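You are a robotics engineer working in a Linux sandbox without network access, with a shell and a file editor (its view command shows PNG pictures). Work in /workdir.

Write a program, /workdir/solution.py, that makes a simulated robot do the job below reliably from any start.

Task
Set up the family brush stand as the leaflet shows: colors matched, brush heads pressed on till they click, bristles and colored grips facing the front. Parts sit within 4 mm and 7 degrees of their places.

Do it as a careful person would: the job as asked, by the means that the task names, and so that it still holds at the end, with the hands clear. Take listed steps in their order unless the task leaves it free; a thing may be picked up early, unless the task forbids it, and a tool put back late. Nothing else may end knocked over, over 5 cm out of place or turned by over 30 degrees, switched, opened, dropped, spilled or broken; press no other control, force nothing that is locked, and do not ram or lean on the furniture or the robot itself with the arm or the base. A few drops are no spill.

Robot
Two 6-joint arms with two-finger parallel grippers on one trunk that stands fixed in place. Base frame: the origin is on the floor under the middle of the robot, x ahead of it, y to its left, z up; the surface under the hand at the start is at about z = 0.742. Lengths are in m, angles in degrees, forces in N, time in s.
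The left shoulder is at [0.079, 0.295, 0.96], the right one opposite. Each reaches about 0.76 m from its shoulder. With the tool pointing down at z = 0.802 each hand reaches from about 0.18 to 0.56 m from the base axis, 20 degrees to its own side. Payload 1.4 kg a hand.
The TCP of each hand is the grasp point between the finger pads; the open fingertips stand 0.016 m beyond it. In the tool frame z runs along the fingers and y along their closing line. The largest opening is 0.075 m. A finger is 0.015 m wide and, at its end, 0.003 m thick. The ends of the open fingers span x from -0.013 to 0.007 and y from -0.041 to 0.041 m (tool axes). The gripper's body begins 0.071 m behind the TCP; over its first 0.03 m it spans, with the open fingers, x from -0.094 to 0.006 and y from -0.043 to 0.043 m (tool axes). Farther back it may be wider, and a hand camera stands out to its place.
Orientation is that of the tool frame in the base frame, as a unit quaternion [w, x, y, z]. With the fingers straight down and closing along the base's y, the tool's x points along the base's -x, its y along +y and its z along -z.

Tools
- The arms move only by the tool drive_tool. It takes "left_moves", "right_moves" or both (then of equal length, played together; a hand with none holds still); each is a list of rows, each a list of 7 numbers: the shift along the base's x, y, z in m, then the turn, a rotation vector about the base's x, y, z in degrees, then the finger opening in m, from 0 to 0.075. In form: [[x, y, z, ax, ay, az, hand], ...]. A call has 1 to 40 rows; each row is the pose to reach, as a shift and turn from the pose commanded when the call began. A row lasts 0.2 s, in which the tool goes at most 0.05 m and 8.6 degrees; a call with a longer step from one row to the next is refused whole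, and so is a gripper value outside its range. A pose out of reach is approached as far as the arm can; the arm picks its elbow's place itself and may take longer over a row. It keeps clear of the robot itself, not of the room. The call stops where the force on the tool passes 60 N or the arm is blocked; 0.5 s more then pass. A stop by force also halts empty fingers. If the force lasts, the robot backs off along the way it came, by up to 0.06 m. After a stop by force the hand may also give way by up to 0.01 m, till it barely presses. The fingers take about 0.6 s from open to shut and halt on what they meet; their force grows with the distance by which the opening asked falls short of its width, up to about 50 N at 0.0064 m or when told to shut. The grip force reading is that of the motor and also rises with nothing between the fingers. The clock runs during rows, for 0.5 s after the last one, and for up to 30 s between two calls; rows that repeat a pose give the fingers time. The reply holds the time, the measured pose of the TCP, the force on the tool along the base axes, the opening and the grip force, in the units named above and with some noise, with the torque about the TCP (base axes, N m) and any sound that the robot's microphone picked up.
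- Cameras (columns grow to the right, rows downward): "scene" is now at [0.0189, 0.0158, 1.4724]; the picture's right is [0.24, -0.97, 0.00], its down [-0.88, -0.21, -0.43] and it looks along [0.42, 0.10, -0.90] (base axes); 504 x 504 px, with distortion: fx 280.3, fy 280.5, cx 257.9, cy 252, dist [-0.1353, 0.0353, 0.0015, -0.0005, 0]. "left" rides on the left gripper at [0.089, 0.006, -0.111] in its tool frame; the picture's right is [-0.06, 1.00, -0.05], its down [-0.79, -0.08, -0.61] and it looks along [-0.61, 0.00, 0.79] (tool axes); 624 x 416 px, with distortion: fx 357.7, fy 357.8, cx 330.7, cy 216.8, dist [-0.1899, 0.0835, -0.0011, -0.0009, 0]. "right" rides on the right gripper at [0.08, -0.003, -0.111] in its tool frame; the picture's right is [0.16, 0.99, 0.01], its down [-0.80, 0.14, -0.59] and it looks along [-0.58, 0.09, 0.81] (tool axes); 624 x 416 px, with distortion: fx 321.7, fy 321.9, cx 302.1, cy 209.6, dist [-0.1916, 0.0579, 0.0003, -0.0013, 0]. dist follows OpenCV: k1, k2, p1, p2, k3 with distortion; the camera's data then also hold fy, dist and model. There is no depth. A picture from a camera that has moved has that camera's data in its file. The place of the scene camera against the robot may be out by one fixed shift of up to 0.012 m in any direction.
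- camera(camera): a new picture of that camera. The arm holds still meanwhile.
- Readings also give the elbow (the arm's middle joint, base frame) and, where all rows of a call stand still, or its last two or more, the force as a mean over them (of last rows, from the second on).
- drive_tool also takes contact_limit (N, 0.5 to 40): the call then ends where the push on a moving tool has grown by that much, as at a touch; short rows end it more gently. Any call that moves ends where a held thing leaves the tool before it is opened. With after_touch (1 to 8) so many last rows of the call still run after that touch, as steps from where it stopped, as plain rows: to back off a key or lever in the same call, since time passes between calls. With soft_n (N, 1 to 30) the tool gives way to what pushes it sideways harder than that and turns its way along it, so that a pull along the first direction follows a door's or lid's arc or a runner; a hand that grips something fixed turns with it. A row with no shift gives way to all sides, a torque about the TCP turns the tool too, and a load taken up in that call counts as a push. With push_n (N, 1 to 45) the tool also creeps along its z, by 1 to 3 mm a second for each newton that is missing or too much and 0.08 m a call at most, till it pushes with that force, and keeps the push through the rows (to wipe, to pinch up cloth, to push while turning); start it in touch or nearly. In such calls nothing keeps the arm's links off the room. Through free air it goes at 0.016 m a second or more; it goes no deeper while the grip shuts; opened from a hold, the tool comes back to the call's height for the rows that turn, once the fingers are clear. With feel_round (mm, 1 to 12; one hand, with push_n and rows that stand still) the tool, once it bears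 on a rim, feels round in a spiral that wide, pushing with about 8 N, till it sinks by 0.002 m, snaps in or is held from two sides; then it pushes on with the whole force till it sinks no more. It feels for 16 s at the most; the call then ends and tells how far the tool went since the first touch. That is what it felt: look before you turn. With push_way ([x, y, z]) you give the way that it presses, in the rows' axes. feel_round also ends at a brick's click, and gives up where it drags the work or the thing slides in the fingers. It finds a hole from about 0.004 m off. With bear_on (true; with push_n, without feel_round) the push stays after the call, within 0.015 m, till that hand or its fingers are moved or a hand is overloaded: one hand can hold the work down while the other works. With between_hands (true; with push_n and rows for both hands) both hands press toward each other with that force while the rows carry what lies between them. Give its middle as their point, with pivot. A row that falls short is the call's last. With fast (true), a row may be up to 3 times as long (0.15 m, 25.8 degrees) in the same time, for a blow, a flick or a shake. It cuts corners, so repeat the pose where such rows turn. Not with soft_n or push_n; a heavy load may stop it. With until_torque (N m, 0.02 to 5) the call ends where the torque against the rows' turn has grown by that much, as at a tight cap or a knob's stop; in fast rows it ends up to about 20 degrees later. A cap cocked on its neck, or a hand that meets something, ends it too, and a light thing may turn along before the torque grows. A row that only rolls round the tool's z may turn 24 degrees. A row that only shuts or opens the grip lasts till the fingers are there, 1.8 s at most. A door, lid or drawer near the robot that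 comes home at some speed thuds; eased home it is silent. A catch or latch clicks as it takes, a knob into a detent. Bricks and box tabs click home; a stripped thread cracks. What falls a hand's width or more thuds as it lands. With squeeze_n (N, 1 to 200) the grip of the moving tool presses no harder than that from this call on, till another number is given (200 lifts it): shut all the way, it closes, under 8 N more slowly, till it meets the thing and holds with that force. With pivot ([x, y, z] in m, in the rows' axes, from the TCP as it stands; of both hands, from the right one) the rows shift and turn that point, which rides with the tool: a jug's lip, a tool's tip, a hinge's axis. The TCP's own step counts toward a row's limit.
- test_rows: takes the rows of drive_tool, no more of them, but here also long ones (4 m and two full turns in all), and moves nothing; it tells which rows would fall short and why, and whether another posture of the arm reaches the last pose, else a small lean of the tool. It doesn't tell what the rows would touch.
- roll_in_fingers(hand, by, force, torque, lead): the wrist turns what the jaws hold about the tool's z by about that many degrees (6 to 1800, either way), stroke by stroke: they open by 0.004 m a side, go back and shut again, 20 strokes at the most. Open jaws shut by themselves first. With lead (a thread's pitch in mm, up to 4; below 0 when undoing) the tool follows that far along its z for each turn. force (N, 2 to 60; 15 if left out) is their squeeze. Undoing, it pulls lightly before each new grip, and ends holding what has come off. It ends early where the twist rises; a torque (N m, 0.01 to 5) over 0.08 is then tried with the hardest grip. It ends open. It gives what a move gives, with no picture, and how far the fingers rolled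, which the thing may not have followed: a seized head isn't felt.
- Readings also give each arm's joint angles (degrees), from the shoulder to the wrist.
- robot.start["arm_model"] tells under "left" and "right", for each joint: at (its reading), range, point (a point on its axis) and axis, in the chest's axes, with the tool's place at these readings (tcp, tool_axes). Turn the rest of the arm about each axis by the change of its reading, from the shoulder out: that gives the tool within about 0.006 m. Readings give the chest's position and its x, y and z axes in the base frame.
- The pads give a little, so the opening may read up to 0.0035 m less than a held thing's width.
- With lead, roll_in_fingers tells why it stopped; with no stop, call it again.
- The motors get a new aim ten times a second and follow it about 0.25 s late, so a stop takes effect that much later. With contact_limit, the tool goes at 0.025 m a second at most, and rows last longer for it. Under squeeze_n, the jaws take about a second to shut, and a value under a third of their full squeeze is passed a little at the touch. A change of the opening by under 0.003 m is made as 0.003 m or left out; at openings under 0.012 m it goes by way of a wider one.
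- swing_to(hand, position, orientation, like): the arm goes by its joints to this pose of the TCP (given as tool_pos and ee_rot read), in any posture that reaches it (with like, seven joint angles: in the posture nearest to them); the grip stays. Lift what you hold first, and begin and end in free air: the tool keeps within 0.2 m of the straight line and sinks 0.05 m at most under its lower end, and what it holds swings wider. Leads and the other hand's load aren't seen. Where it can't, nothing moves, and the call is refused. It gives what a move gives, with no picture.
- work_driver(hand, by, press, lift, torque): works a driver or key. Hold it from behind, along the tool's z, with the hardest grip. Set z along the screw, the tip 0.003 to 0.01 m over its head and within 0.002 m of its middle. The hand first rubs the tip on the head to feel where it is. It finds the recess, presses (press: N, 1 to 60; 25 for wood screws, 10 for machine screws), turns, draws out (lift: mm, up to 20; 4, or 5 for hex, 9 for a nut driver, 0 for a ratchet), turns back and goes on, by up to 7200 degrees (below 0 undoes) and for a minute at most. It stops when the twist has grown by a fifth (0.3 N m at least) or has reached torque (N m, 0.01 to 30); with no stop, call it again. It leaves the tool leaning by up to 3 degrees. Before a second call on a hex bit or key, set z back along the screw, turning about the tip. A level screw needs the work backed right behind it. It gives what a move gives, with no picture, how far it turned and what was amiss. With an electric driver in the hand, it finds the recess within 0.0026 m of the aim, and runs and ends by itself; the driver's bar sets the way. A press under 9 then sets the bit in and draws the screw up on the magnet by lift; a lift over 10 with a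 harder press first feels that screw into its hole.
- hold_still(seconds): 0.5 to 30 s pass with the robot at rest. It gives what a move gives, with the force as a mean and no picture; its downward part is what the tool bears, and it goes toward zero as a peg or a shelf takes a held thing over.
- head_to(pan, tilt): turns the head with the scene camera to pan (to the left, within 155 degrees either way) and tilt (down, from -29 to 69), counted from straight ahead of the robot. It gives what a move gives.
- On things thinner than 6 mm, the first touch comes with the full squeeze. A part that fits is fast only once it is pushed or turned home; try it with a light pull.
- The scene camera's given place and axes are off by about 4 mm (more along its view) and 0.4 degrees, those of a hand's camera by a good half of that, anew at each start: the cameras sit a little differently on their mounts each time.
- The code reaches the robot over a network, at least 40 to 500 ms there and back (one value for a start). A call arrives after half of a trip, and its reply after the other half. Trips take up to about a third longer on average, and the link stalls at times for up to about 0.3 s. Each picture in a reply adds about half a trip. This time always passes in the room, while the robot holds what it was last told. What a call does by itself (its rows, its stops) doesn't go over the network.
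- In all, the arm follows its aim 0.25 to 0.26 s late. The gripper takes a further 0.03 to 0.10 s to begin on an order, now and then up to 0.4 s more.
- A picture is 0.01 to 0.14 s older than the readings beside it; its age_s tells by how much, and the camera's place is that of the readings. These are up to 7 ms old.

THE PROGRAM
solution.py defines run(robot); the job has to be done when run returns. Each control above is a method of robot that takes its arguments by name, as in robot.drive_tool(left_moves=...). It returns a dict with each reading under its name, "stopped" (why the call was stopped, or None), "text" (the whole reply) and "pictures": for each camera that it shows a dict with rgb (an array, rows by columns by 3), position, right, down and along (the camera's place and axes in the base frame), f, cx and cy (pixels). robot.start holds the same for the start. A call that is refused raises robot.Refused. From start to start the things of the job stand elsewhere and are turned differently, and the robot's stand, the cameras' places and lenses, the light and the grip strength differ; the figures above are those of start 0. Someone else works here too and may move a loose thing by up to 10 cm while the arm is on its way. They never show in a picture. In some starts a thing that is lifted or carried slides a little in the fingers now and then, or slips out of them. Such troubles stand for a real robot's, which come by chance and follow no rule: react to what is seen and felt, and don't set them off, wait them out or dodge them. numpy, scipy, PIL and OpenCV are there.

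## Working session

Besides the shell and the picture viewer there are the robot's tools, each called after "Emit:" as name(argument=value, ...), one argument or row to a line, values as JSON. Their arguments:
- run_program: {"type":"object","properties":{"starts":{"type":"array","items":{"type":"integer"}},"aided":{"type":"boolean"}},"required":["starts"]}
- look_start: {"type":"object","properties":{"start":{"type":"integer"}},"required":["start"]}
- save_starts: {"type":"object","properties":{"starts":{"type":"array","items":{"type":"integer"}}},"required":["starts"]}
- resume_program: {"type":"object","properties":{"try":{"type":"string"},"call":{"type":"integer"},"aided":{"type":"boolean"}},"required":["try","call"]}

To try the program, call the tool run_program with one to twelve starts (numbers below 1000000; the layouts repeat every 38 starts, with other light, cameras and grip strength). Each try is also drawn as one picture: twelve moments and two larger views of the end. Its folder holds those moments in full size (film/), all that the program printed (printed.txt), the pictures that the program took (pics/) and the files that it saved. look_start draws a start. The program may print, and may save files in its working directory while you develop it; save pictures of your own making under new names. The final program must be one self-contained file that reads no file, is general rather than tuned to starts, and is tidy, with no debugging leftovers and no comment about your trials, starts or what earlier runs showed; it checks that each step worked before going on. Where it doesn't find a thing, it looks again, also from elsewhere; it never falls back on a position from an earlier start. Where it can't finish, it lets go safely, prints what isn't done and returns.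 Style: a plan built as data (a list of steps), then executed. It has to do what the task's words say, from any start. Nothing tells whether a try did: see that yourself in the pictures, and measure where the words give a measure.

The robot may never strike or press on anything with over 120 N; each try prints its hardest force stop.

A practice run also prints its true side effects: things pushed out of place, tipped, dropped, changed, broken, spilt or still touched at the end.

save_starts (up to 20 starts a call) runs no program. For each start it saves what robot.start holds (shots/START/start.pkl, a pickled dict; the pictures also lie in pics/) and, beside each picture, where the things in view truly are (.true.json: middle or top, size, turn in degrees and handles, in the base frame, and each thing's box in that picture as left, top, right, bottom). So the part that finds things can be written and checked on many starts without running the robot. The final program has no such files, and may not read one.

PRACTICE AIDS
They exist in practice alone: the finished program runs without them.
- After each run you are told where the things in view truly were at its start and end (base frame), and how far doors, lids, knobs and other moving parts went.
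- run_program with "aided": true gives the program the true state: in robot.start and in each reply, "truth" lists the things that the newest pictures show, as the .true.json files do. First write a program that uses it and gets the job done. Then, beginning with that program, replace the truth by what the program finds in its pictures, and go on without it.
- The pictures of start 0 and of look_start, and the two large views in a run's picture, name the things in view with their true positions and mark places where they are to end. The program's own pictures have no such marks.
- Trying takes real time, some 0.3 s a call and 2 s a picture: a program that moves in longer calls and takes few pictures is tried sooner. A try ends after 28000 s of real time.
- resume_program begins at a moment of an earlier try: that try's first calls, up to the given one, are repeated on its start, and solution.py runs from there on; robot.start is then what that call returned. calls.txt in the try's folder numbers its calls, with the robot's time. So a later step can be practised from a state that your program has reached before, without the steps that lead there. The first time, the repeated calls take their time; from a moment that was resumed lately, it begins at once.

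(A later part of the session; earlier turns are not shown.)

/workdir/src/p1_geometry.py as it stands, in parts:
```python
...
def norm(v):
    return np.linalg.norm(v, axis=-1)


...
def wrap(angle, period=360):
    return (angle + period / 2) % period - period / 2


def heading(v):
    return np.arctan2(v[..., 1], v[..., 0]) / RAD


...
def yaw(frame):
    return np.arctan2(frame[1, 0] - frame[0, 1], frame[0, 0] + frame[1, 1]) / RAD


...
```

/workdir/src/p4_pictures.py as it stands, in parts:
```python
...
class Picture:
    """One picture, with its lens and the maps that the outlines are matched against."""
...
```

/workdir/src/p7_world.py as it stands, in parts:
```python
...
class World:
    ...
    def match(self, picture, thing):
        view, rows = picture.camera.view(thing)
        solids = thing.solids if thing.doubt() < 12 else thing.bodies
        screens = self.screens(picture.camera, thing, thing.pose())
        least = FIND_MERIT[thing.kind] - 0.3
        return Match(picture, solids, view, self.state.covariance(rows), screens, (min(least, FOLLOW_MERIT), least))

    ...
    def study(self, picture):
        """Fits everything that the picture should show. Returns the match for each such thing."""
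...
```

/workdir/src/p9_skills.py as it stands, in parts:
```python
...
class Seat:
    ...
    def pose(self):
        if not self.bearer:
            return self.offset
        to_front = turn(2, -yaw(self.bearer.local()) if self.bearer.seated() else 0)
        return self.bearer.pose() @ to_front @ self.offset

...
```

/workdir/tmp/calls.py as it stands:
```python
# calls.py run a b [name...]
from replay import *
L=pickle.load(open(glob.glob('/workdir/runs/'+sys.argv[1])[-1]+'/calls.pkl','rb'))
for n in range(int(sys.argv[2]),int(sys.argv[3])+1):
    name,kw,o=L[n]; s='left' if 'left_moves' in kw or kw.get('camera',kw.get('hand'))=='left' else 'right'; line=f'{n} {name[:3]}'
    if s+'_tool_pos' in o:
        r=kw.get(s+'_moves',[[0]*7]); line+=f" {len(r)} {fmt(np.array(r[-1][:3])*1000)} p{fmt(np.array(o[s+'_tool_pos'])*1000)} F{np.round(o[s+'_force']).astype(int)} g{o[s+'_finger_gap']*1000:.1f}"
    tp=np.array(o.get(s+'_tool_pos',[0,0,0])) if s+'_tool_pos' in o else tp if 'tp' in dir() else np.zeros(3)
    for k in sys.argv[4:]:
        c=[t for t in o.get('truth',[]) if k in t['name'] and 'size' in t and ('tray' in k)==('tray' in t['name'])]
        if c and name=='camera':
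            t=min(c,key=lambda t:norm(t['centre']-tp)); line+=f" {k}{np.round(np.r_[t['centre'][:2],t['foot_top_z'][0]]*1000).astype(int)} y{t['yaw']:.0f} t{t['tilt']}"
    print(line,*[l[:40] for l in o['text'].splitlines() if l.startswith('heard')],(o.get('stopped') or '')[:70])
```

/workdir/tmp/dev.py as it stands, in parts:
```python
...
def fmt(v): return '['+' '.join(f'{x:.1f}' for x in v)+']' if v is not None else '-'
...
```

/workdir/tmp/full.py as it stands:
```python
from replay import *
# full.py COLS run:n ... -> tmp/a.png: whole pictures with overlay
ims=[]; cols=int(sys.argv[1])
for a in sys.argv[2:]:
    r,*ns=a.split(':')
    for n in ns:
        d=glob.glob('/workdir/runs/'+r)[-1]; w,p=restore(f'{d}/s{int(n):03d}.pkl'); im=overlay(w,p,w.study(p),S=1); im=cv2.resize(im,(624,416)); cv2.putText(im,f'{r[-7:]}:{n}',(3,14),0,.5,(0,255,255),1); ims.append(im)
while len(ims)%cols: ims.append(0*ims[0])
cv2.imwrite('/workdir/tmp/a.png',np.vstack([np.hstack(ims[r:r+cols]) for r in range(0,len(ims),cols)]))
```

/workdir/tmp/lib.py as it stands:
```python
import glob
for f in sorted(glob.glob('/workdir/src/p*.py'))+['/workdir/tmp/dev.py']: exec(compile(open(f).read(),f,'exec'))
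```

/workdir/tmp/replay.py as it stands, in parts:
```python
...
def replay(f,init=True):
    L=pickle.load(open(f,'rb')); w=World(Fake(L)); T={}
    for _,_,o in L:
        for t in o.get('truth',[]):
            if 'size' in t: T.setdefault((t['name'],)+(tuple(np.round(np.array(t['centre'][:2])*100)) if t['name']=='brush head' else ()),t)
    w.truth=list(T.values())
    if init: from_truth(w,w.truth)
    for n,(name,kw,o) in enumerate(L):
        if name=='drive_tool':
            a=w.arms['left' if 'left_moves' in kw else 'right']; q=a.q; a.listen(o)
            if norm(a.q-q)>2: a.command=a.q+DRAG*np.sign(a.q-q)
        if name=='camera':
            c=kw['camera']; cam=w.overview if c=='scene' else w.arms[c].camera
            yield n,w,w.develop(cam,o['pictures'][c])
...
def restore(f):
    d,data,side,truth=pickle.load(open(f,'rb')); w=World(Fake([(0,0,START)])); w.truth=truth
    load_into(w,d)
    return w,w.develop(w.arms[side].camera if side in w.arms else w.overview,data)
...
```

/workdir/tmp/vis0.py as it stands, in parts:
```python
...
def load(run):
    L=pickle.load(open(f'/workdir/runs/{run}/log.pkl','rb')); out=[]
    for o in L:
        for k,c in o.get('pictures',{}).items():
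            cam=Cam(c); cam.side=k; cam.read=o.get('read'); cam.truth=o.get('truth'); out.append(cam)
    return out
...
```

View /workdir/tmp/a.png

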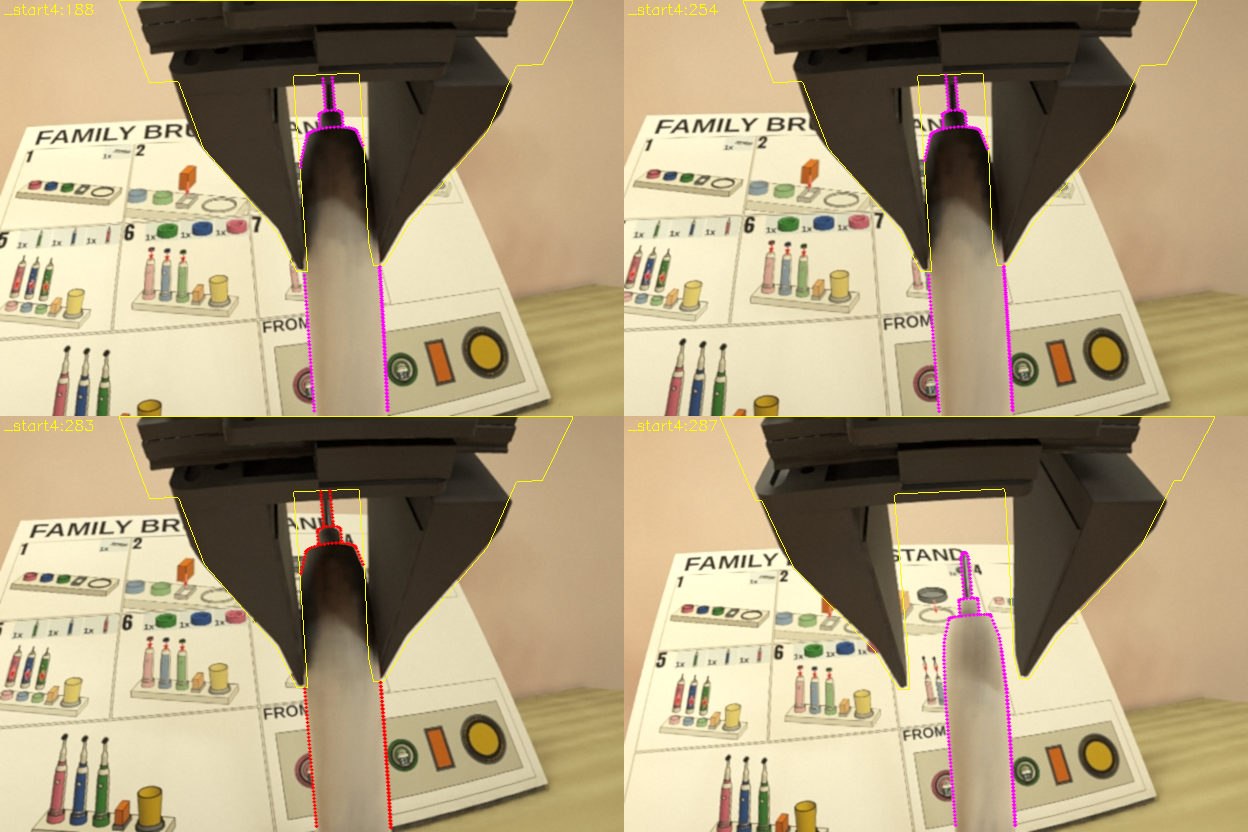

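```bash
cd /workdir; awk '/DONE 143/,/BLOCKED 248/' runs/026_start6/out.txt | cut -c1-200 | sed 's/greenhandle//' | head -30; echo; awk '/DONE 174/,/ 260 /' runs/026_start1/out.txt | cut -c1-200| sed 's/bluehandle//' | head -32; grep -h "grasp.*handle" runs/026_start37/out.txt | cut -c1-100
```

```text
DONE 143 271s cup est[-2.5 0.4 0.0 0.2 -0.1 -67.8] true[-3.0 1.0 0.3 -51.0] tilt 0,0
 grasp 143 green handle left pitch 35 z 103 q [-1.1 15.5 120.3 26.3 120.5 62.4] doubt 0.6
    145 l (188,0.85,1.62,2) [0.6 4.4 5.8 -1.0] 
    147 l (264,0.90,1.52,0) [0.6 4.4 5.8 -0.8] 
    149 l (281,0.81,1.45,0) [0.6 4.4 5.8 -0.7] 
    151 l (219,0.81,1.55,1) [0.8 4.9 5.9 -0.7] 
   gap 26.9 in hand [0.5 0.3 -2.0 0.6 0.0 0.8]
    153 l !(222,0.11,0.45,6) [2.0 4.8 17.5 2.4] 
 insert 153 green handle ending 0,0
    155 l stand(136,0.92,1.23,1) !(224,0.23,0.54,7) [1.6 1.6 17.9 1.8] [1.2 2.8 5.8 0.0] est[-2.0 4.6 30.6 0.6 0.8 0.8] true[-1.4 4.9 18.0 -1.0] tilt 3,0
    157 l stand(115,0.96,1.22,1) !(223,0.27,0.52,3) [2.8 1.6 18.4 4.5] [1.2 2.8 5.8 0.0] est[11.4 -2.3 30.6 -0.7 -2.2 0.5] true[6.6 -0.1 17.0 -4.0] tilt 5,0
    166 l stand(114,0.95,1.25,1) !(223,0.28,0.54,4) [2.6 1.4 18.7 4.4] [1.2 2.8 5.8 0.0] est[11.2 -2.4 30.9 -0.6 -2.2 0.4] true[6.6 -0.1 17.0 -4.0] tilt 5,0
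    175 l stand(94,0.95,1.23,17) !(222,0.23,0.60,5) [3.1 2.0 18.5 5.4] [1.3 2.8 5.8 0.0] est[11.6 -1.9 30.8 -0.7 -2.1 0.4] true[6.6 -0.1 17.0 -5.0] tilt 5,0
    186 l stand(96,0.94,1.42,2) !(225,0.11,0.45,8) [8.3 -0.7 17.0 8.9] [3.2 1.9 5.8 0.0] est[37.4 -18.9 17.1 -3.6 -7.3 -0.1] true[21.6 -11.1 3.0 -9.0] tilt 18,0
  BLOCKED 186 green handle 17.1 for 11
    188 l stand(117,0.96,1.27,1) !(222,0.32,0.59,6) [4.0 1.0 17.7 7.0] [3.2 1.9 5.8 0.0] est[11.4 -6.5 23.5 -1.0 -2.1 0.0] true[7.6 -4.1 10.0 -7.0] tilt 7,0
    197 l stand(118,0.90,1.24,2) !(225,0.18,0.66,9) [3.9 1.9 17.6 7.5] [3.2 1.9 5.8 -0.0] est[8.6 -5.1 22.4 -0.7 -1.5 -0.5] true[5.6 -4.1 9.0 -8.0] tilt 5,0
    206 l stand(114,0.95,1.29,6) !(224,0.14,0.68,5) [3.5 2.4 17.6 7.2] [3.2 2.0 5.8 0.0] est[8.0 -4.5 22.4 -0.5 -1.4 -0.8] true[5.6 -4.1 9.0 -8.0] tilt 5,0
    216 l stand(143,0.88,1.10,2) !(223,0.23,0.70,7) [3.6 1.6 17.4 7.5] [3.2 2.0 5.8 -0.0] est[8.3 -5.3 12.7 -0.6 -1.6 -0.5] true[5.6 -4.1 0.0 -8.0] tilt 5,0
  BLOCKED 218 green handle 10.8 for 0
    220 l stand(126,0.93,1.36,1) !(227,0.21,0.69,12) [4.1 0.9 17.5 6.8] [3.2 2.0 5.8 -0.0] est[11.5 -6.3 15.3 -0.8 -2.0 -0.2] true[7.6 -4.1 2.0 -7.0] tilt 7,0
    229 l stand(116,0.89,1.26,6) !(228,0.18,0.71,9) [4.7 1.2 17.7 7.3] [3.2 2.0 5.8 -0.0] est[11.0 -5.9 15.0 -0.7 -1.9 -0.6] true[6.6 -4.1 1.0 -8.0] tilt 6,0
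    238 l stand(117,0.93,1.29,1) !(223,0.23,0.69,8) [4.4 2.1 17.8 6.9] [3.2 2.1 5.8 -0.0] est[9.6 -5.2 17.6 -0.7 -1.8 -0.1] true[5.6 -4.1 4.0 -7.0] tilt 6,0
  BLOCKED 248 green handle 10.8 for 0

DONE 174 365s green handle est[-0.0 0.5 0.0 -0.0 0.0 0.2] true[-0.9 1.0 0.0 2.0] tilt 0,0
 grasp 174 blue handle left pitch 60 z 101 q [-13.9 24.7 132.9 -37.7 90.4 -2.8] doubt 0.4
    176 l (284,0.83,0.99,1) [-2.4 -2.8 4.4 -0.1] 
    178 l (328,0.76,0.90,1) [-2.4 -2.7 4.4 -0.1] 
    180 l (357,0.77,0.91,2) [-2.4 -2.8 4.4 0.0] 
    185 l (287,0.81,0.80,5) [-2.5 -3.2 4.5 1.6] 
   gap 26.6 in hand [0.0 -0.2 0.1 0.8 -0.5 -1.4]
    187 l (297,0.80,0.82,0) [-3.3 -3.4 4.4 1.6] 
 insert 187 blue handle ending -60,0
    189 l stand(112,0.86,1.11,0) (297,0.72,0.77,0) [-3.4 -3.7 4.5 1.1] [-2.9 -3.7 4.4 -0.1] est[-4.3 2.1 27.1 0.1 1.2 0.2] true[-2.0 2.0 27.0 -1.0] tilt 1,0
    191 l stand(152,0.89,1.15,1) (296,0.76,0.78,0) [-3.2 -4.0 4.4 1.1] [-3.0 -3.7 4.4 -0.1] est[-3.7 1.8 17.9 0.1 1.0 0.2] true[-2.0 2.0 18.0 -1.0] tilt 1,0
    200 l stand(143,0.92,1.19,1) (296,0.82,0.73,1) [-2.3 -3.7 4.3 1.6] [-3.0 -3.6 4.4 -0.1] est[-3.7 -0.3 18.3 -0.2 1.0 -0.3] true[-3.0 0.0 18.0 -2.0] tilt 1,0
    209 l stand(154,0.88,1.10,3) (296,0.82,0.78,0) [-2.8 -4.0 4.4 1.5] [-3.0 -3.6 4.4 -0.1] est[-2.9 1.2 18.5 0.4 0.8 -0.4] true[-2.0 1.0 18.0 -2.0] tilt 0,0
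    219 l stand(187,0.82,1.19,2) cup!(129,0.41,1.30,4) (296,0.84,0.80,1) [-2.5 -4.3 4.4 0.9] [-3.1 -3.6 4.4 -0.1] est[-1.2 -0.1 12.4 -0.3 0.5 -0.0] true[-1.0 1.0 12.0 -1.0] tilt 0,0
    221 l stand(292,0.76,1.14,3) (281,0.84,0.72,0) [-2.2 -3.8 4.7 -87.0] [-2.1 -4.6 4.4 -0.0] est[-1.2 0.6 0.3 -0.2 -0.1 -88.0] true[-1.0 0.0 0.0 -1.0] tilt 0,0
    225 l stand(204,0.84,1.18,2) (266,0.75,0.77,2) [-2.9 -4.0 4.6 -92.4] [-2.4 -4.4 4.4 0.0] est[-0.4 0.6 0.1 0.2 0.1 -93.4] true[0.0 0.0 0.0 -1.0] tilt 0,0
 twist 225 blue handle 153.8
 grasp 225 blue handle left pitch 70 z 99 q [-5.9 50.4 77.2 36.7 23.2 -74.8] doubt 2.4
    227 l (295,0.52,0.83,6) bluering!(35,0.60,0.38,7) [-3.1 -3.8 4.6 -96.4] 
    229 l (334,0.68,0.77,1) [-3.3 -3.7 4.6 -96.6] 
    231 l (367,0.66,0.70,1) [-3.3 -3.6 4.7 -152.7] 
    239 l !(295,0.20,0.24,10) [-1.8 -2.7 6.2 -153.9] 
   gap 32.5 in hand [-2.9 3.2 4.1 -5.1 -11.2 43.0]
    243 l !(288,0.44,0.58,13) [-4.4 -4.2 6.7 -149.5] 
    252 l !(289,0.47,0.57,14) [-4.5 -5.6 7.4 -149.7] 
    wide blue handle 0.97,13->1.23 [3.1 -4.2 2.6 -3.3 -10.4 1.1]
    261 l (253,0.57,0.66,12) [-5.1 -4.5 3.9 -160.3] 
    271 l (227,0.61,0.76,5) [-4.8 -4.1 4.0 -162.0] 
    wide blue handle 1.02,23->1.28 [-0.5 -1.3 2.7 1.6 -8.3 6.2]
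    275 l (189,0.64,0.64,25) [-4.2 -1.5 2.2 -17.7] 
 grasp 275 blue handle left pitch 50 z 103 q [9.1 32.1 103.6 -6.2 89.0 -4.1] doubt 10.5
    wide blue handle 0.96,23->1.36 [-7.4 -0.1 -1.0 0.6 13.2 -1.5]
 grasp 180 pink handle left pitch 45 z 103 q [-1.2 36.2 97.7 1.1 93.4 6.8] doubt 2.3
 grasp 212 pink handle left pitch 60 z 68 q [37.8 60.7 58.8 37.1 145.7 65.6] doubt 2.6
 grasp 248 blue handle left pitch 65 z 100 q [9.4 37.7 112.9 -33.9 109.0 12.2] doubt 0.5
 grasp 290 blue handle right pitch 50 z 103 q [22.8 52.6 63.5 27.5 52.3 -37.4] doubt 1.2
 grasp 314 blue handle right pitch 75 z 82 q [23.3 46.0 107.0 -46.6 62.1 -5.3] doubt 0.5
 grasp 350 blue handle right pitch 50 z 87 q [27.4 44.8 84.2 2.1 75.1 -10.1] doubt 0.6
 grasp 383 green handle left pitch 60 z 101 q [20.1 46.9 86.4 1.5 133.5 37.5] doubt 0.6
 grasp 424 green handle right pitch 45 z 103 q [19.2 48.5 68.1 32.9 54.9 -41.9] doubt 0.5
 grasp 600 pink handle left pitch 55 z 69 q [21.2 42.2 97.7 -13.2 71.2 -10.0] doubt 0.4
 grasp 641 green handle right pitch 45 z 87 q [23.6 40.7 88.2 7.3 76.4 -11.2] doubt 0.4
```

```bash
cd /workdir/tmp; python3 full.py 2 026_start1:221:231:239:243 && python3 calls.py 026_start1 230 243 'blue tooth' stand; cat ../src/p4_pictures.py
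```

```text
230 dri 7 [1.1 -16.0 -1.4] p[563.5 215.9 849.7] F[ 2  1 -1] g43.7 
231 cam blue tooth[563 215 758] y-150 t0 stand[564 155 734] y-89 t0 
232 dri 6 [6.2 -1.9 3.8] p[567.7 210.9 855.5] F[0 0 0] g43.7 
233 dri 4 [0.2 2.3 -0.7] p[568.6 212.9 856.6] F[1 1 0] g43.7 
234 dri 4 [-0.2 -0.5 -0.1] p[567.8 210.2 857.5] F[-1 -1  0] g43.7 
235 dri 4 [0.1 2.1 -0.2] p[566.7 212.7 856.8] F[-1 -1  0] g43.7 
236 dri 4 [-0.1 -0.4 -0.0] p[566.7 213.6 856.6] F[-4  0  0] g43.7 
237 dri 4 [-0.2 -0.7 0.1] p[567.7 213.7 856.8] F[-2  0  0] g43.7 
238 dri 2 [0.0 0.0 0.0] p[564.4 212.2 857.5] F[0 1 3] g32.5 
239 cam blue tooth[565 214 758] y-149 t0 stand[565 155 734] y-89 t0 
240 dri 40 [9.5 -1.8 22.8] p[578.5 213.8 866.0] F[ 3  0 -2] g28.6 
241 dri 40 [-3.8 -7.4 -6.0] p[575.7 203.9 871.7] F[-1  3 -1] g28.3 
242 dri 1 [0.0 0.0 0.0] p[575.6 203.9 871.7] F[-1  1 -1] g28.3 
243 cam blue tooth[582 214 760] y-11 t2 stand[580 155 734] y-95 t0 

# ---------------------------------------------------------------- pictures

# Hue, its leeway and the least saturation of each colour.
HUES = {'pink': (334, 31, 0.17), 'blue': (222, 22, 0.33), 'green': (110, 36, 0.3), 'yellow': (46, 14, 0.5),
        'orange': (27, 14, 0.55), 'teal': (170, 65, 0.05)}


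def ramp(value, edge, width):
    return np.clip((value - edge) / width + 0.5, 0, 1)


def sample(image, pixels):
    flat = np.nan_to_num(pixels).astype(np.float32).reshape(-1, 2)
    padded = np.resize(flat, (len(flat) // 1000 + 1, 1000, 2))
    values = cv2.remap(image, padded, None, cv2.INTER_LINEAR)
    return values.reshape(padded.shape[0] * 1000, -1)[:len(flat)].reshape(pixels.shape[:-1] + image.shape[2:])


class Picture:
    """One picture, with its lens and the maps that the outlines are matched against."""

    def __init__(self, data, camera):
        self.camera, self.rgb = camera, np.asarray(data['rgb'], np.float32)
        self.focal, self.centre = np.array([data['f'], data['fy']]), np.array([data['cx'], data['cy']])
        self.distortion = np.array(data['dist'], float)
        self.size = np.array(self.rgb.shape[1::-1])
        u, _, v = np.linalg.svd(np.array([data['right'], data['down'], data['along']]).T)
        self.given = pose(np.array(data['position']) * 1000, u @ v)
        self.smooth = cv2.GaussianBlur(self.rgb, (0, 0), 0.6)
        self.linear = cv2.GaussianBlur((self.rgb / 255) ** 2.2, (0, 0), 0.6)
        self.blocked = np.zeros(self.rgb.shape[:2], np.float32)
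        self.hsv = hue, saturation, value = np.moveaxis(cv2.cvtColor(self.smooth / 255, cv2.COLOR_RGB2HSV), 2, 0)
        wooden = (hue > 10) & (hue < 68) & (value > 0.5) & (saturation > 0.22) & (saturation < 0.62)
        self.wood = np.percentile(np.append(saturation[wooden], 0.4), 65)
        self.cast = np.percentile(np.append(saturation[(hue > 190) & (hue < 240) & (saturation < 0.42)], [0] * 9000), 75)
        self.maps = {}

    def project(self, points):
        """Pixels of points that are given in the camera's frame."""
        depth = np.maximum(points[..., 2], 1)
        x, y = np.clip(points[..., 0] / depth, -1.6, 1.6), np.clip(points[..., 1] / depth, -1.6, 1.6)
        k1, k2, p1, p2, k3 = self.distortion
        r = x * x + y * y
        gain = np.maximum(1 + r * (k1 + r * (k2 + r * k3)), 0.7)
        return np.stack([x * gain + 2 * p1 * x * y + p2 * (r + 2 * x * x),
                         y * gain + 2 * p2 * x * y + p1 * (r + 2 * y * y)], -1) * self.focal + self.centre

    def shows(self, pixels):
        return ((pixels > 4) & (pixels < self.size - 5)).all(-1) & (sample(self.blocked, pixels) < 0.5)

    def paint(self, colour, blur=0):
        """How much each pixel looks like the colour, from 0 to 1."""
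        if (colour, blur) not in self.maps:
            self.maps[colour, blur] = cv2.GaussianBlur(self.paint(colour), (0, 0), blur) if blur else (
                self.classify(colour) * (1 - self.blocked)).astype(np.float32)
        return self.maps[colour, blur]

    def classify(self, colour):
        if '+' in colour:
            return np.maximum(*map(self.paint, colour.split('+')))
        hue, saturation, value = self.hsv
        if colour == 'dark':
            return ramp(-value, -0.45, 0.2)
        if colour == 'white':
            return ramp(-saturation, 0.08 - self.wood, 0.12) * ramp(value, 0.5, 0.2) * (1 - self.paint('teal'))
        if colour == 'grey':
            return ramp(-saturation, -0.22, 0.1) * ramp(-value, -0.75, 0.2) * (1 - self.paint('teal'))
        middle, leeway, least = HUES[colour]
        if colour in ('yellow', 'orange', 'blue'):
            least = max(least, 0.08 + (self.cast if colour == 'blue' else self.wood))
        return (ramp(-np.abs(wrap(hue - middle)), -leeway, leeway / 2) * ramp(saturation, least, 0.1)
                * ramp(value, 0.12, 0.08) * (ramp(-value, -0.75, 0.1) if colour == 'teal' else 1))

    def grain(self, blur):
        """Direction and clearness of the edges, as cosine and sine of twice their angle."""
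        if ('grain', blur) not in self.maps:
            if blur:
                result = cv2.GaussianBlur(self.grain(0), (0, 0), blur) * (1 + blur / 3)
            else:
                gx, gy = (cv2.Sobel(self.smooth, -1, *order) / 8 for order in ((1, 0), (0, 1)))
                xx, xy, yy = (gx * gx).sum(2), (gx * gy).sum(2), (gy * gy).sum(2)
                result = np.dstack([xx - yy, 2 * xy]) * ((1 - self.blocked) / (xx + yy + 120))[..., None]
            self.maps['grain', blur] = result
        return self.maps['grain', blur]

    def across(self, image, pixels, normals, offsets):
        """Contrast along short lines that cross an outline."""
        lines = pixels[:, None] + offsets[:, None] * normals[:, None]
        sideways = normals[:, None, ::-1] * [1, -1]
        values = sum(sample(image, lines + k * sideways) for k in (-1, 0, 1)) / 3
        return norm(values[:, 3:] - values[:, :-3]) / 1.5

    def edges(self, pixels, normals, reach):
        """How far along its normal the nearest clear edge lies from each pixel, and whether there is one."""
        rows, offsets = np.arange(len(pixels)), np.arange(-reach - 1.25, reach + 1.26, 0.5)
        contrast, middles = self.across(self.smooth, pixels, normals, offsets), offsets[1:-4] + 0.75
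        inner = contrast[:, 1:-1]
        peaks = (inner >= contrast[:, :-2]) & (inner > contrast[:, 2:]) & (inner > 3.5)
        best = (peaks * np.sqrt(inner) * np.exp(-0.8 * (middles / reach) ** 2)).argmax(1)
        found = middles[best]
        fine = self.across(self.linear, pixels + found[:, None] * normals, normals, np.arange(-2.25, 2.3, 0.5))
        k = fine[:, 1:-1].argmax(1) + 1
        a, b, c = fine[rows, k - 1], fine[rows, k], fine[rows, k + 1]
        found = found + (k - 3) * 0.5 + np.clip(0.25 * (a - c) / np.minimum(a - 2 * b + c, -1e-9), -0.4, 0.4)
        return found, peaks[rows, best] & self.shows(pixels + found[:, None] * normals)


class Outline:
    """The points of a thing's outline that a picture should show."""

    def __init__(self, picture, solids, view, screens=(), spacing=3.0, cropped=True):
        """view is the thing's pose in the camera's frame; screens are (solid, pose in that frame)."""
        self.picture, eye = picture, inverse(view)[:3, 3]
        step = max(spacing * norm(eye) / picture.focal[0], 0.6)
        parts = [solid.contour(eye, step) for solid in solids]
        rows = np.vstack(parts)
        colours = np.concatenate([[solid.colour or ''] * len(part) for solid, part in zip(solids, parts)])
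        lifted = rows[:, :3] + 0.5 * rows[:, 6:9] + unit(eye - rows[:, :3])
        lifted[:, 2] = np.maximum(lifted[:, 2], np.minimum(rows[:, 2], 30) + 0.5 * (rows[:, 8] < -0.1))
        keep = np.ones(len(rows), bool)
        for solid in solids:
            if isinstance(solid, Solid):
                keep[keep] = ~solid.hides(lifted[keep], eye)
        self.whole = max(keep.sum(), 1)
        if cropped:
            keep &= picture.shows(picture.project(carry(view, rows[:, :3])))
        for solid, frame in screens:
            back = inverse(frame)
            keep[keep] = ~solid.hides(carry(back @ view, lifted[keep]), back[:3, 3])
        self.rows, self.colours = rows[keep], np.where(rows[:, 9] > 0, colours, '')[keep]

    def __len__(self):
        return len(self.rows)

    def lay(self, view):
        """Pixels, outward normals there, and how each point moves along its normal with a twist of view."""
        points, project = carry(view, self.rows[:, :3]), self.picture.project
        pixels = project(points)
        slopes = np.stack([project(points + 0.01 * axis) - pixels for axis in np.eye(3)], -1) / 0.01
        along, outward = (np.einsum('nij,nj->ni', slopes, self.rows[:, k:k + 3] @ view[:3, :3].T) for k in (3, 6))
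        normals = unit(along[:, ::-1] * [1, -1])
        normals *= np.where((normals * outward).sum(1) < 0, -1, 1)[:, None]
        pulls = np.einsum('ni,nij->nj', normals, slopes)
        return pixels, normals, np.c_[pulls, np.cross(points - view[:3, 3], pulls) * RAD]

    def scores(self, view, twists, blur, most=110):
        """How well edges and colours agree with the outline after each of the twists of view."""
        picture, few = self.picture, slice(None, None, len(self) // most + 1)
        normals, colours = self.lay(view)[1][few], self.colours[few]
        arms = self.rows[few, :3] @ view[:3, :3].T
        turned = np.cross(twists[:, None, 3:] * RAD, arms)
        pixels = picture.project(view[:3, 3] + twists[:, None, :3] + arms + turned
                                 + np.cross(twists[:, None, 3:] * RAD, turned) / 2)
        doubled = np.c_[normals[:, 0] ** 2 - normals[:, 1] ** 2, 2 * normals[:, 0] * normals[:, 1]]
        total = (sample(picture.grain(blur), pixels) * doubled).sum((1, 2)) / len(arms)
        tints = set(colours) - {''}
        for colour in tints:
            chosen, paint = colours == colour, picture.paint(colour, blur)
            inward = normals[chosen] * (1.2 + 0.8 * blur)
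            inside, outside = sample(paint, pixels[:, chosen] - inward), sample(paint, pixels[:, chosen] + inward)
            total += (inside - 0.7 * outside).sum(1) / max(chosen.sum(), 8) / len(tints)
        return total

    def search(self, view, covariance):
        """The twist of view that matches best among those that the covariance makes likely."""
        values, vectors = np.linalg.eigh(covariance)
        root = vectors * np.sqrt(np.maximum(values, 0))
        self.spread = spread = np.sqrt(((self.lay(view)[2] @ root) ** 2).sum(1).mean())
        parents, width = np.zeros((1, 6)), 1.3
        while spread * width > 0.9:
            count = int(np.clip(250 * spread * width, 300, 2500))
            tries = parents[RANDOM.integers(len(parents), size=count)] + width * RANDOM.normal(size=(count, 6))
            tries = np.vstack([parents, tries])
            blur = max(k for k in (0, 1, 2, 4) if k <= spread * width / 4)
            merit = self.scores(view, tries @ root.T, blur) - 0.004 * (tries ** 2).sum(1)
            parents, width = tries[np.argsort(-merit)[:8]], width * 0.5
        return root @ parents[0]
```

View /workdir/tmp/a.png

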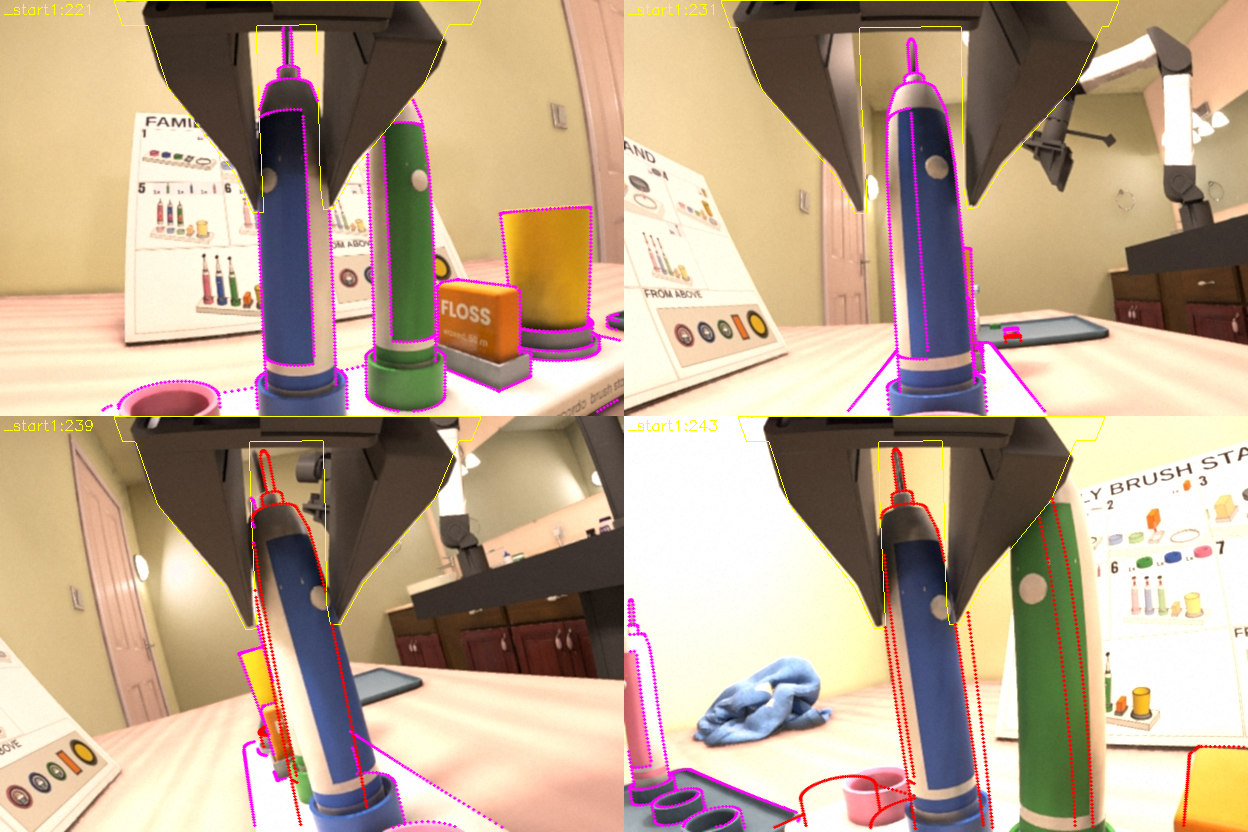

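```bash
cd /workdir/tmp; cat > c1.py <<'E'
from replay import *
def casts(p):
    h,s,v=p.hsv; b=(h>190)&(h<240)&(s<.42)
    return p.cast, np.percentile(np.append(s[b&(v>.78*np.percentile(v,98))],[0]*9000),75)
for n in (219,221,225,231,243,275):
    w,p=restore(f'/workdir/runs/026_start1/s{n}.pkl'); print(n,fmt(100*np.array(casts(p))),end=' ')
print()
for f in sorted(glob.glob('/workdir/shots/*/start.pkl'),key=lambda f:int(f.split('/')[3])):
    S=pickle.load(open(f,'rb'))
    for c in('left','right'):
        r=casts(Picture(S['pictures'][c],None))
        if max(r)>.22: print(f.split('/')[3],c[0],fmt(100*np.array(r)),end='; ')
E
python3 c1.py; python3 - <<'E'
import pickle,numpy as np
L=pickle.load(open('/workdir/runs/026_start1/calls.pkl','rb'))
for n in (228,230,232,233,234,235,236,237,238,240): print(n,L[n][2]['left_joint angles'],L[n][2]['left_ft_torque'])
E
```

```text
219 [37.1 0.0] 221 [37.0 0.0] 225 [35.4 0.0] 231 [39.8 0.0] 243 [28.7 0.3] 275 [22.7 0.0] 
0 l [28.1 0.0]; 2 l [23.3 0.0]; 2 r [25.6 0.0]; 4 l [32.9 0.0]; 6 l [27.0 0.1]; 7 l [25.5 0.0]; 8 l [23.5 12.8]; 8 r [26.6 0.0]; 10 r [34.7 0.0]; 11 l [32.7 0.0]; 11 r [26.8 0.0]; 12 r [26.1 0.0]; 13 l [27.9 0.0]; 13 r [31.5 0.0]; 15 l [23.3 0.0]; 16 l [36.3 0.0]; 17 l [31.3 0.0]; 17 r [28.4 0.0]; 20 r [26.5 0.0]; 21 l [24.7 0.0]; 21 r [24.4 0.0]; 22 l [25.4 0.0]; 23 r [23.3 0.0]; 25 l [24.7 0.0]; 26 l [23.2 0.0]; 26 r [25.8 0.0]; 27 l [25.8 0.0]; 28 l [29.9 0.0]; 29 r [29.1 2.5]; 30 l [26.2 0.0]; 30 r [22.5 0.0]; 32 l [28.2 6.1]; 33 l [27.2 0.0]; 34 l [31.1 0.0]; 34 r [23.2 0.0]; 35 l [24.6 0.0]; 37 l [26.4 0.0]; 228 [-7.8, 55.6, 0.0, 64.5, 57.5, 22.5, -89.4] [-0.03, -0.04, 0.02]
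230 [-6.1, 55.6, 0.0, 67.2, 51.2, 22.5, -85.5] [-0.05, -0.02, 0.0]
232 [-5.2, 55.6, 0.0, 65.4, 55.8, 23.5, -101.4] [-0.01, 0.04, -0.01]
233 [-4.6, 55.6, 0.0, 62.9, 59.3, 27.7, -104.4] [-0.03, -0.01, -0.01]
234 [-3.8, 56.1, 0.0, 60.6, 62.3, 29.7, -106.7] [0.01, 0.02, 0.07]
235 [-3.7, 56.8, 0.0, 58.7, 65.0, 31.4, -108.1] [-0.02, -0.04, -0.01]
236 [-3.7, 57.6, 0.0, 56.9, 67.2, 32.0, -110.0] [-0.02, -0.02, 0.0]
237 [-3.6, 58.9, 0.0, 54.2, 69.6, 32.7, -111.0] [-0.02, -0.01, 0.0]
238 [-3.6, 58.9, 0.0, 54.3, 70.5, 32.1, -110.8] [0.01, 0.15, 0.0]
240 [6.4, 29.7, 0.0, 115.2, -24.4, 75.5, -19.0] [-0.01, -0.04, 0.0]
```

```bash
cd /workdir/tmp; cat > hg.py <<'E'
# head grasps: azimuth of bristles against the hand's plane, true turn during approach / closing, tilt, estimate error
from replay import *
import re,os
for d in sorted(sum([glob.glob('/workdir/runs/'+a) for a in sys.argv[1:]],[])):
    lines=open(d+'/out.txt').read().splitlines()
    for i,l in enumerate(lines):
        m=re.match(r' grasp (\d+) head (\w+) pitch (\d+) z (\d+)',l)
        if not m: continue
        ns=[]; gap=None
        for k in lines[i+1:i+14]:
            if k.startswith('   gap'): gap=k.split()[1]; break
            mm=re.match(r'    (\d+) [lr] ',k)
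            if mm: ns.append(int(mm.group(1)))
        if not gap or not os.path.exists(f'{d}/s{ns[0]:03d}.pkl'): continue
        out=[]
        for n in ns:
            D,data,side,truth=pickle.load(open(f'{d}/s{n:03d}.pkl','rb')); tool=D['arms'][side][0]['read']
            c=[t for t in truth if t['name']=='brush head' and 'size' in t]
            if n==ns[0]: D2=pickle.load(open(f'{d}/s{ns[-1]:03d}.pkl','rb'))[0]; P=D2['arms'][side][0]['read'][:2,3]
            t=min(c,key=lambda t:norm(np.array(t['centre'][:2])*1000-P)); out.append((t['yaw'],t['tilt']))
        w,p=restore(f'{d}/s{ns[-1]:03d}.pkl'); w.study(p); h=w.arms[side].held; az=heading(w.arms[side].pose()[:3,1])
        print(d[14:].replace('start',''),m.group(1),'p',m.group(3),'z',m.group(4),f'a0 {wrap(out[0][0]-az):.0f} appr {wrap(out[-2][0]-out[0][0]):.0f} close {wrap(out[-1][0]-out[-2][0]):.0f} tilt {out[-1][1]} gap {gap} err {wrap(yaw(h.pose())-out[-1][0]):.0f}')
E
python3 hg.py '025_*' '026_*' '024_*'
```

```text
024_3 383 p 30 z 21 a0 -91 appr 0 close 1 tilt 1 gap 13.5 err 0
024_3 440 p 30 z 21 a0 -119 appr 1 close -2 tilt 3 gap 13.5 err 1
024_3 480 p 25 z 21 a0 176 appr 0 close -1 tilt 0 gap 13.2 err 5
024_9 367 p 35 z 21 a0 -169 appr 0 close 4 tilt 0 gap 13.0 err -0
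024_9 416 p 35 z 21 a0 -167 appr 0 close 4 tilt 0 gap 13.0 err -2
024_9 458 p 35 z 21 a0 -147 appr 0 close -1 tilt 1 gap 13.2 err 6
026_0 356 p 35 z 29 a0 -122 appr 0 close -3 tilt 3 gap 13.3 err 4
026_0 410 p 45 z 21 a0 -121 appr 14 close 2 tilt 3 gap 13.7 err -15
026_0 456 p 20 z 21 a0 166 appr 0 close 1 tilt 0 gap 12.9 err -2
026_0 491 p 25 z 21 a0 -150 appr 0 close -1 tilt 1 gap 12.9 err 1
026_1 594 p 50 z 21 a0 -135 appr 0 close -1 tilt 2 gap 14.0 err -0
026_1 688 p 110 z 3 a0 4 appr 0 close 0 tilt 91 gap 17.1 err -81
026_1 742 p 50 z 21 a0 178 appr 0 close -3 tilt 90 gap 12.9 err -69
026_1 859 p 90 z 12 a0 -172 appr 0 close 1 tilt 95 gap 12.3 err -2
026_1 909 p 50 z 21 a0 -171 appr 0 close -9 tilt 90 gap 13.4 err -23
026_13 486 p 15 z 21 a0 174 appr 0 close 0 tilt 0 gap 13.1 err -1
026_13 522 p 45 z 21 a0 159 appr 0 close 0 tilt 1 gap 12.9 err 0
026_13 570 p 25 z 21 a0 158 appr 0 close 2 tilt 1 gap 12.6 err -2
026_13 598 p 45 z 21 a0 165 appr 0 close -1 tilt 1 gap 13.1 err 2
026_2 474 p 45 z 21 a0 -150 appr 0 close -2 tilt 1 gap 13.1 err 2
026_2 524 p 50 z 21 a0 -179 appr 0 close 0 tilt 0 gap 13.3 err -0
026_37 678 p 20 z 21 a0 168 appr 0 close -3 tilt 1 gap 12.8 err 0
026_37 704 p 50 z 21 a0 149 appr 0 close 5 tilt 2 gap 13.0 err -4
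026_37 740 p 50 z 21 a0 -173 appr 0 close -2 tilt 0 gap 13.3 err 2
026_37 787 p 40 z 21 a0 129 appr 0 close 1 tilt 2 gap 13.9 err -2
026_4 772 p 25 z 29 a0 119 appr 0 close 0 tilt 4 gap 13.3 err 1
026_4 799 p 50 z 21 a0 97 appr 0 close -1 tilt 2 gap 13.7 err 1
026_6 508 p 35 z 21 a0 -83 appr 0 close 0 tilt 2 gap 13.6 err -0
026_6 552 p 40 z 21 a0 -126 appr 0 close 1 tilt 4 gap 13.6 err -2
026_6 615 p 50 z 21 a0 -1 appr 0 close 1 tilt 90 gap 13.3 err -158
026_6 692 p 85 z 14 a0 5 appr 0 close 0 tilt 81 gap 12.9 err -160
026_6 746 p 50 z 21 a0 1 appr 0 close -2 tilt 93 gap 12.2 err -148
026_6 778 p 70 z 17 a0 -4 appr 0 close 1 tilt 89 gap 12.6 err -79
```

```bash
cd /workdir/tmp; grep -n -A7 "grasp.*green ring" ../runs/026_start26/out.txt | cut -c1-150 | head -20; grep -n -A7 "grasp.*green ring" ../runs/026_start37/out.txt | cut -c1-150 | head -9; python3 calls.py 026_start37 531 546 'green' 'head tray' | cut -c1-170
```

```text
147: grasp 311 green ring right pitch 25 z 20 q [-8.7 20.3 135.8 15.7 113.8 81.6] doubt 9.4
148-    313 r greenring(66,0.86,1.31,2) [-0.9 -1.4 4.1 0.0] 
149-    315 r greenring(72,0.85,1.30,2) [-0.8 -1.3 4.1 0.0] 
150-    317 r greenring(75,0.87,1.17,5) [-0.8 -1.3 4.0 0.0] 
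151-TROUBLE 324 the fingers missed the green ring ['work_on', 'advance', 'grasp', 'grasp']
152-    wide green ring 0.86,10->2.08 [-5.1 0.3 1.7 -0.2 0.3 -0.8]
153-    328 r greenring(69,0.84,1.24,1) [-3.0 1.6 4.0 0.0] 
154: grasp 328 green ring right pitch 30 z 16 q [-5.7 20.9 136.5 14.6 119.2 83.7] doubt 10.0
155-    330 r greenring(66,0.79,1.13,3) [-5.7 0.7 4.0 0.0] 
156-    332 r greenring(74,0.77,1.02,1) [-5.5 0.3 4.0 0.0] 
157-    334 r greenring(74,0.65,0.87,4) [-5.4 -0.0 3.9 0.0] 
158-TROUBLE 341 the fingers missed the green ring ['work_on', 'advance', 'grasp', 'grasp']
159-    wide pink ring 0.76,15->2.33 [-1.5 3.3 5.6 -0.6 1.0 -0.1]
160-    345 r greenring(66,0.82,1.06,1) [-4.9 4.9 3.9 0.0] 
161: grasp 345 green ring right pitch 30 z 16 q [-6.6 20.3 137.9 11.0 119.1 78.6] doubt 9.0
162-    347 r greenring(66,0.82,1.12,1) [-4.9 4.9 4.0 0.0] 
163-    349 r greenring(75,0.73,0.94,1) [-4.9 4.8 4.0 0.0] 
164-    351 r greenring(74,0.62,0.79,6) [-5.0 4.7 3.9 0.0] 
165-TROUBLE 358 the fingers missed the green ring ['work_on', 'advance', 'grasp', 'grasp']
166-    wide pink ring 2.44,35->2.47 [0.9 3.1 5.8 -0.2 -1.2 0.7]
250: grasp 529 green ring right pitch 15 z 20 q [-15.6 60.3 62.9 46.8 101.9 52.8] doubt 9.8
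251-    531 r greenring(93,0.87,1.39,12) [-3.9 -2.1 3.5 0.0] 
252-    533 r greenring(100,0.86,1.37,2) [-3.9 -2.0 3.5 0.0] 
253-    535 r greenring(102,0.91,1.38,3) [-4.0 -1.9 3.5 0.0] 
254-TROUBLE 542 the fingers missed the green ring ['work_on', 'advance', 'grasp', 'grasp']
255-    wide green ring 0.55,14->2.49 [-1.9 -10.6 -18.3 0.5 3.4 -3.1]
256-    wide head 2.49,48->2.45 [-9.1 3.4 8.3 -0.9 -0.7 1.0]
257-    546 r greenring(66,0.95,1.53,26) [2.8 -4.4 3.5 0.0] 
258: grasp 546 green ring right pitch 45 z 16 q [-13.5 40.4 116.5 -22.1 95.4 7.0] doubt 7.6
531 cam green[557 -50 762] y-99 t0 head tray[ 452 -347  738] y-90 t0 
532 dri 7 [10.1 -1.4 -19.2] p[546.6 -429.7 779.1] F[-2  1  1] g33.9 
533 cam green[ 544 -433  742] y79 t0 head tray[ 452 -347  738] y-90 t0 
534 dri 7 [-1.2 -5.0 -14.8] p[548.6 -434.4 767.4] F[-1  0  1] g33.9 
535 cam green[ 544 -433  742] y79 t0 head tray[ 452 -347  738] y-90 t0 
536 dri 4 [-3.8 3.1 4.3] p[548.0 -433.6 765.9] F[1 1 4] g33.9 
537 dri 4 [0.1 0.5 0.3] p[548.1 -433.2 765.9] F[ 1 -1  4] g33.9 
538 dri 4 [0.1 0.2 0.0] p[548.3 -432.7 766.0] F[1 0 5] g33.9 
539 dri 4 [-0.1 -0.2 -0.0] p[548.3 -432.7 766.0] F[ 2 -1  3] g33.9 
540 dri 4 [0.1 0.5 -0.0] p[548.6 -432.9 766.1] F[1 1 3] g33.9 
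541 dri 4 [0.1 -0.0 0.1] p[548.7 -432.7 766.0] F[1 1 4] g33.9 
542 dri 2 [0.0 0.0 0.0] p[550.2 -432.9 766.4] F[-2  0  0] g0.0 
543 dri 1 [5.0 0.6 3.4] p[550.5 -432.6 766.6] F[0 0 1] g0.0 
544 dri 2 [0.0 0.0 0.0] p[550.4 -432.9 766.6] F[0 0 0] g33.9 
545 dri 10 [-8.8 11.7 38.1] p[542.7 -423.8 793.3] F[ 3 -1 -1] g33.9 
546 cam green[ 532 -417  742] y97 t0 head tray[ 444 -349  738] y-92 t0 
```

```bash
cd /workdir/tmp; python3 zoom.py 4 300 026_start37:531:greenring:0,0,4:45 026_start37:535:greenring:0,0,4:40 026_start26:317:greenring:0,0,4:40 026_start26:334:greenring:0,0,4:40; python3 calls.py 026_start26 316 341 | cut -c1-90 | grep -v cam
```

```text
316 dri 6 [-0.3 -6.3 -12.6] p[345.5 -368.9 771.7] F[0 3 9] g33.0 
318 dri 4 [7.8 1.4 5.8] p[346.2 -369.1 772.4] F[-2  2 11] g33.0 
319 dri 4 [0.1 0.2 -0.1] p[346.2 -368.8 772.3] F[-2  1  9] g33.0 
320 dri 4 [0.1 0.0 -0.0] p[346.2 -369.5 772.4] F[-2  2  9] g33.0 
321 dri 4 [-0.0 0.0 -0.0] p[346.4 -369.1 772.2] F[-3  1  8] g33.0 
322 dri 4 [0.0 0.2 -0.1] p[346.6 -369.5 772.0] F[-1  2 11] g33.0 
323 dri 4 [0.0 0.2 -0.2] p[346.6 -369.1 771.9] F[-3  2  8] g33.0 
324 dri 2 [0.0 0.0 0.0] p[340.7 -372.0 771.9] F[-2  2  5] g0.0 
325 dri 1 [-6.4 0.1 5.7] p[340.9 -371.9 772.8] F[-1  1  4] g0.0 
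326 dri 2 [0.0 0.0 0.0] p[340.8 -371.8 772.9] F[-1  0  0] g34.0 
327 dri 10 [8.6 19.4 42.2] p[342.2 -354.1 804.6] F[ 0  0 -1] g34.0 
329 dri 4 [-6.1 5.1 -17.5] p[346.3 -347.9 799.0] F[0 0 1] g34.0 
331 dri 7 [-2.6 -14.8 -24.2] p[347.7 -361.1 777.8] F[0 0 1] g34.0 
333 dri 7 [-0.6 -7.9 -14.9] p[346.8 -366.4 770.9] F[-2  6 16] g33.8 
335 dri 4 [5.7 -2.2 5.1] p[347.2 -366.8 771.3] F[-2  3 14] g33.8 
336 dri 4 [0.1 -0.3 0.0] p[347.3 -367.3 771.5] F[-2  4 14] g33.8 
337 dri 4 [-0.0 0.0 -0.1] p[347.5 -367.6 771.4] F[-3  4 13] g33.8 
338 dri 4 [0.0 -0.1 -0.0] p[347.7 -367.8 771.5] F[-2  3 14] g33.8 
339 dri 4 [-0.0 -0.0 -0.1] p[347.9 -368.1 771.4] F[-2  3 14] g33.8 
340 dri 4 [0.0 0.1 -0.1] p[348.2 -368.2 771.3] F[-3  2 14] g33.8 
341 dri 2 [0.0 0.0 0.0] p[351.8 -368.8 771.4] F[-1  1  8] g0.0 
```

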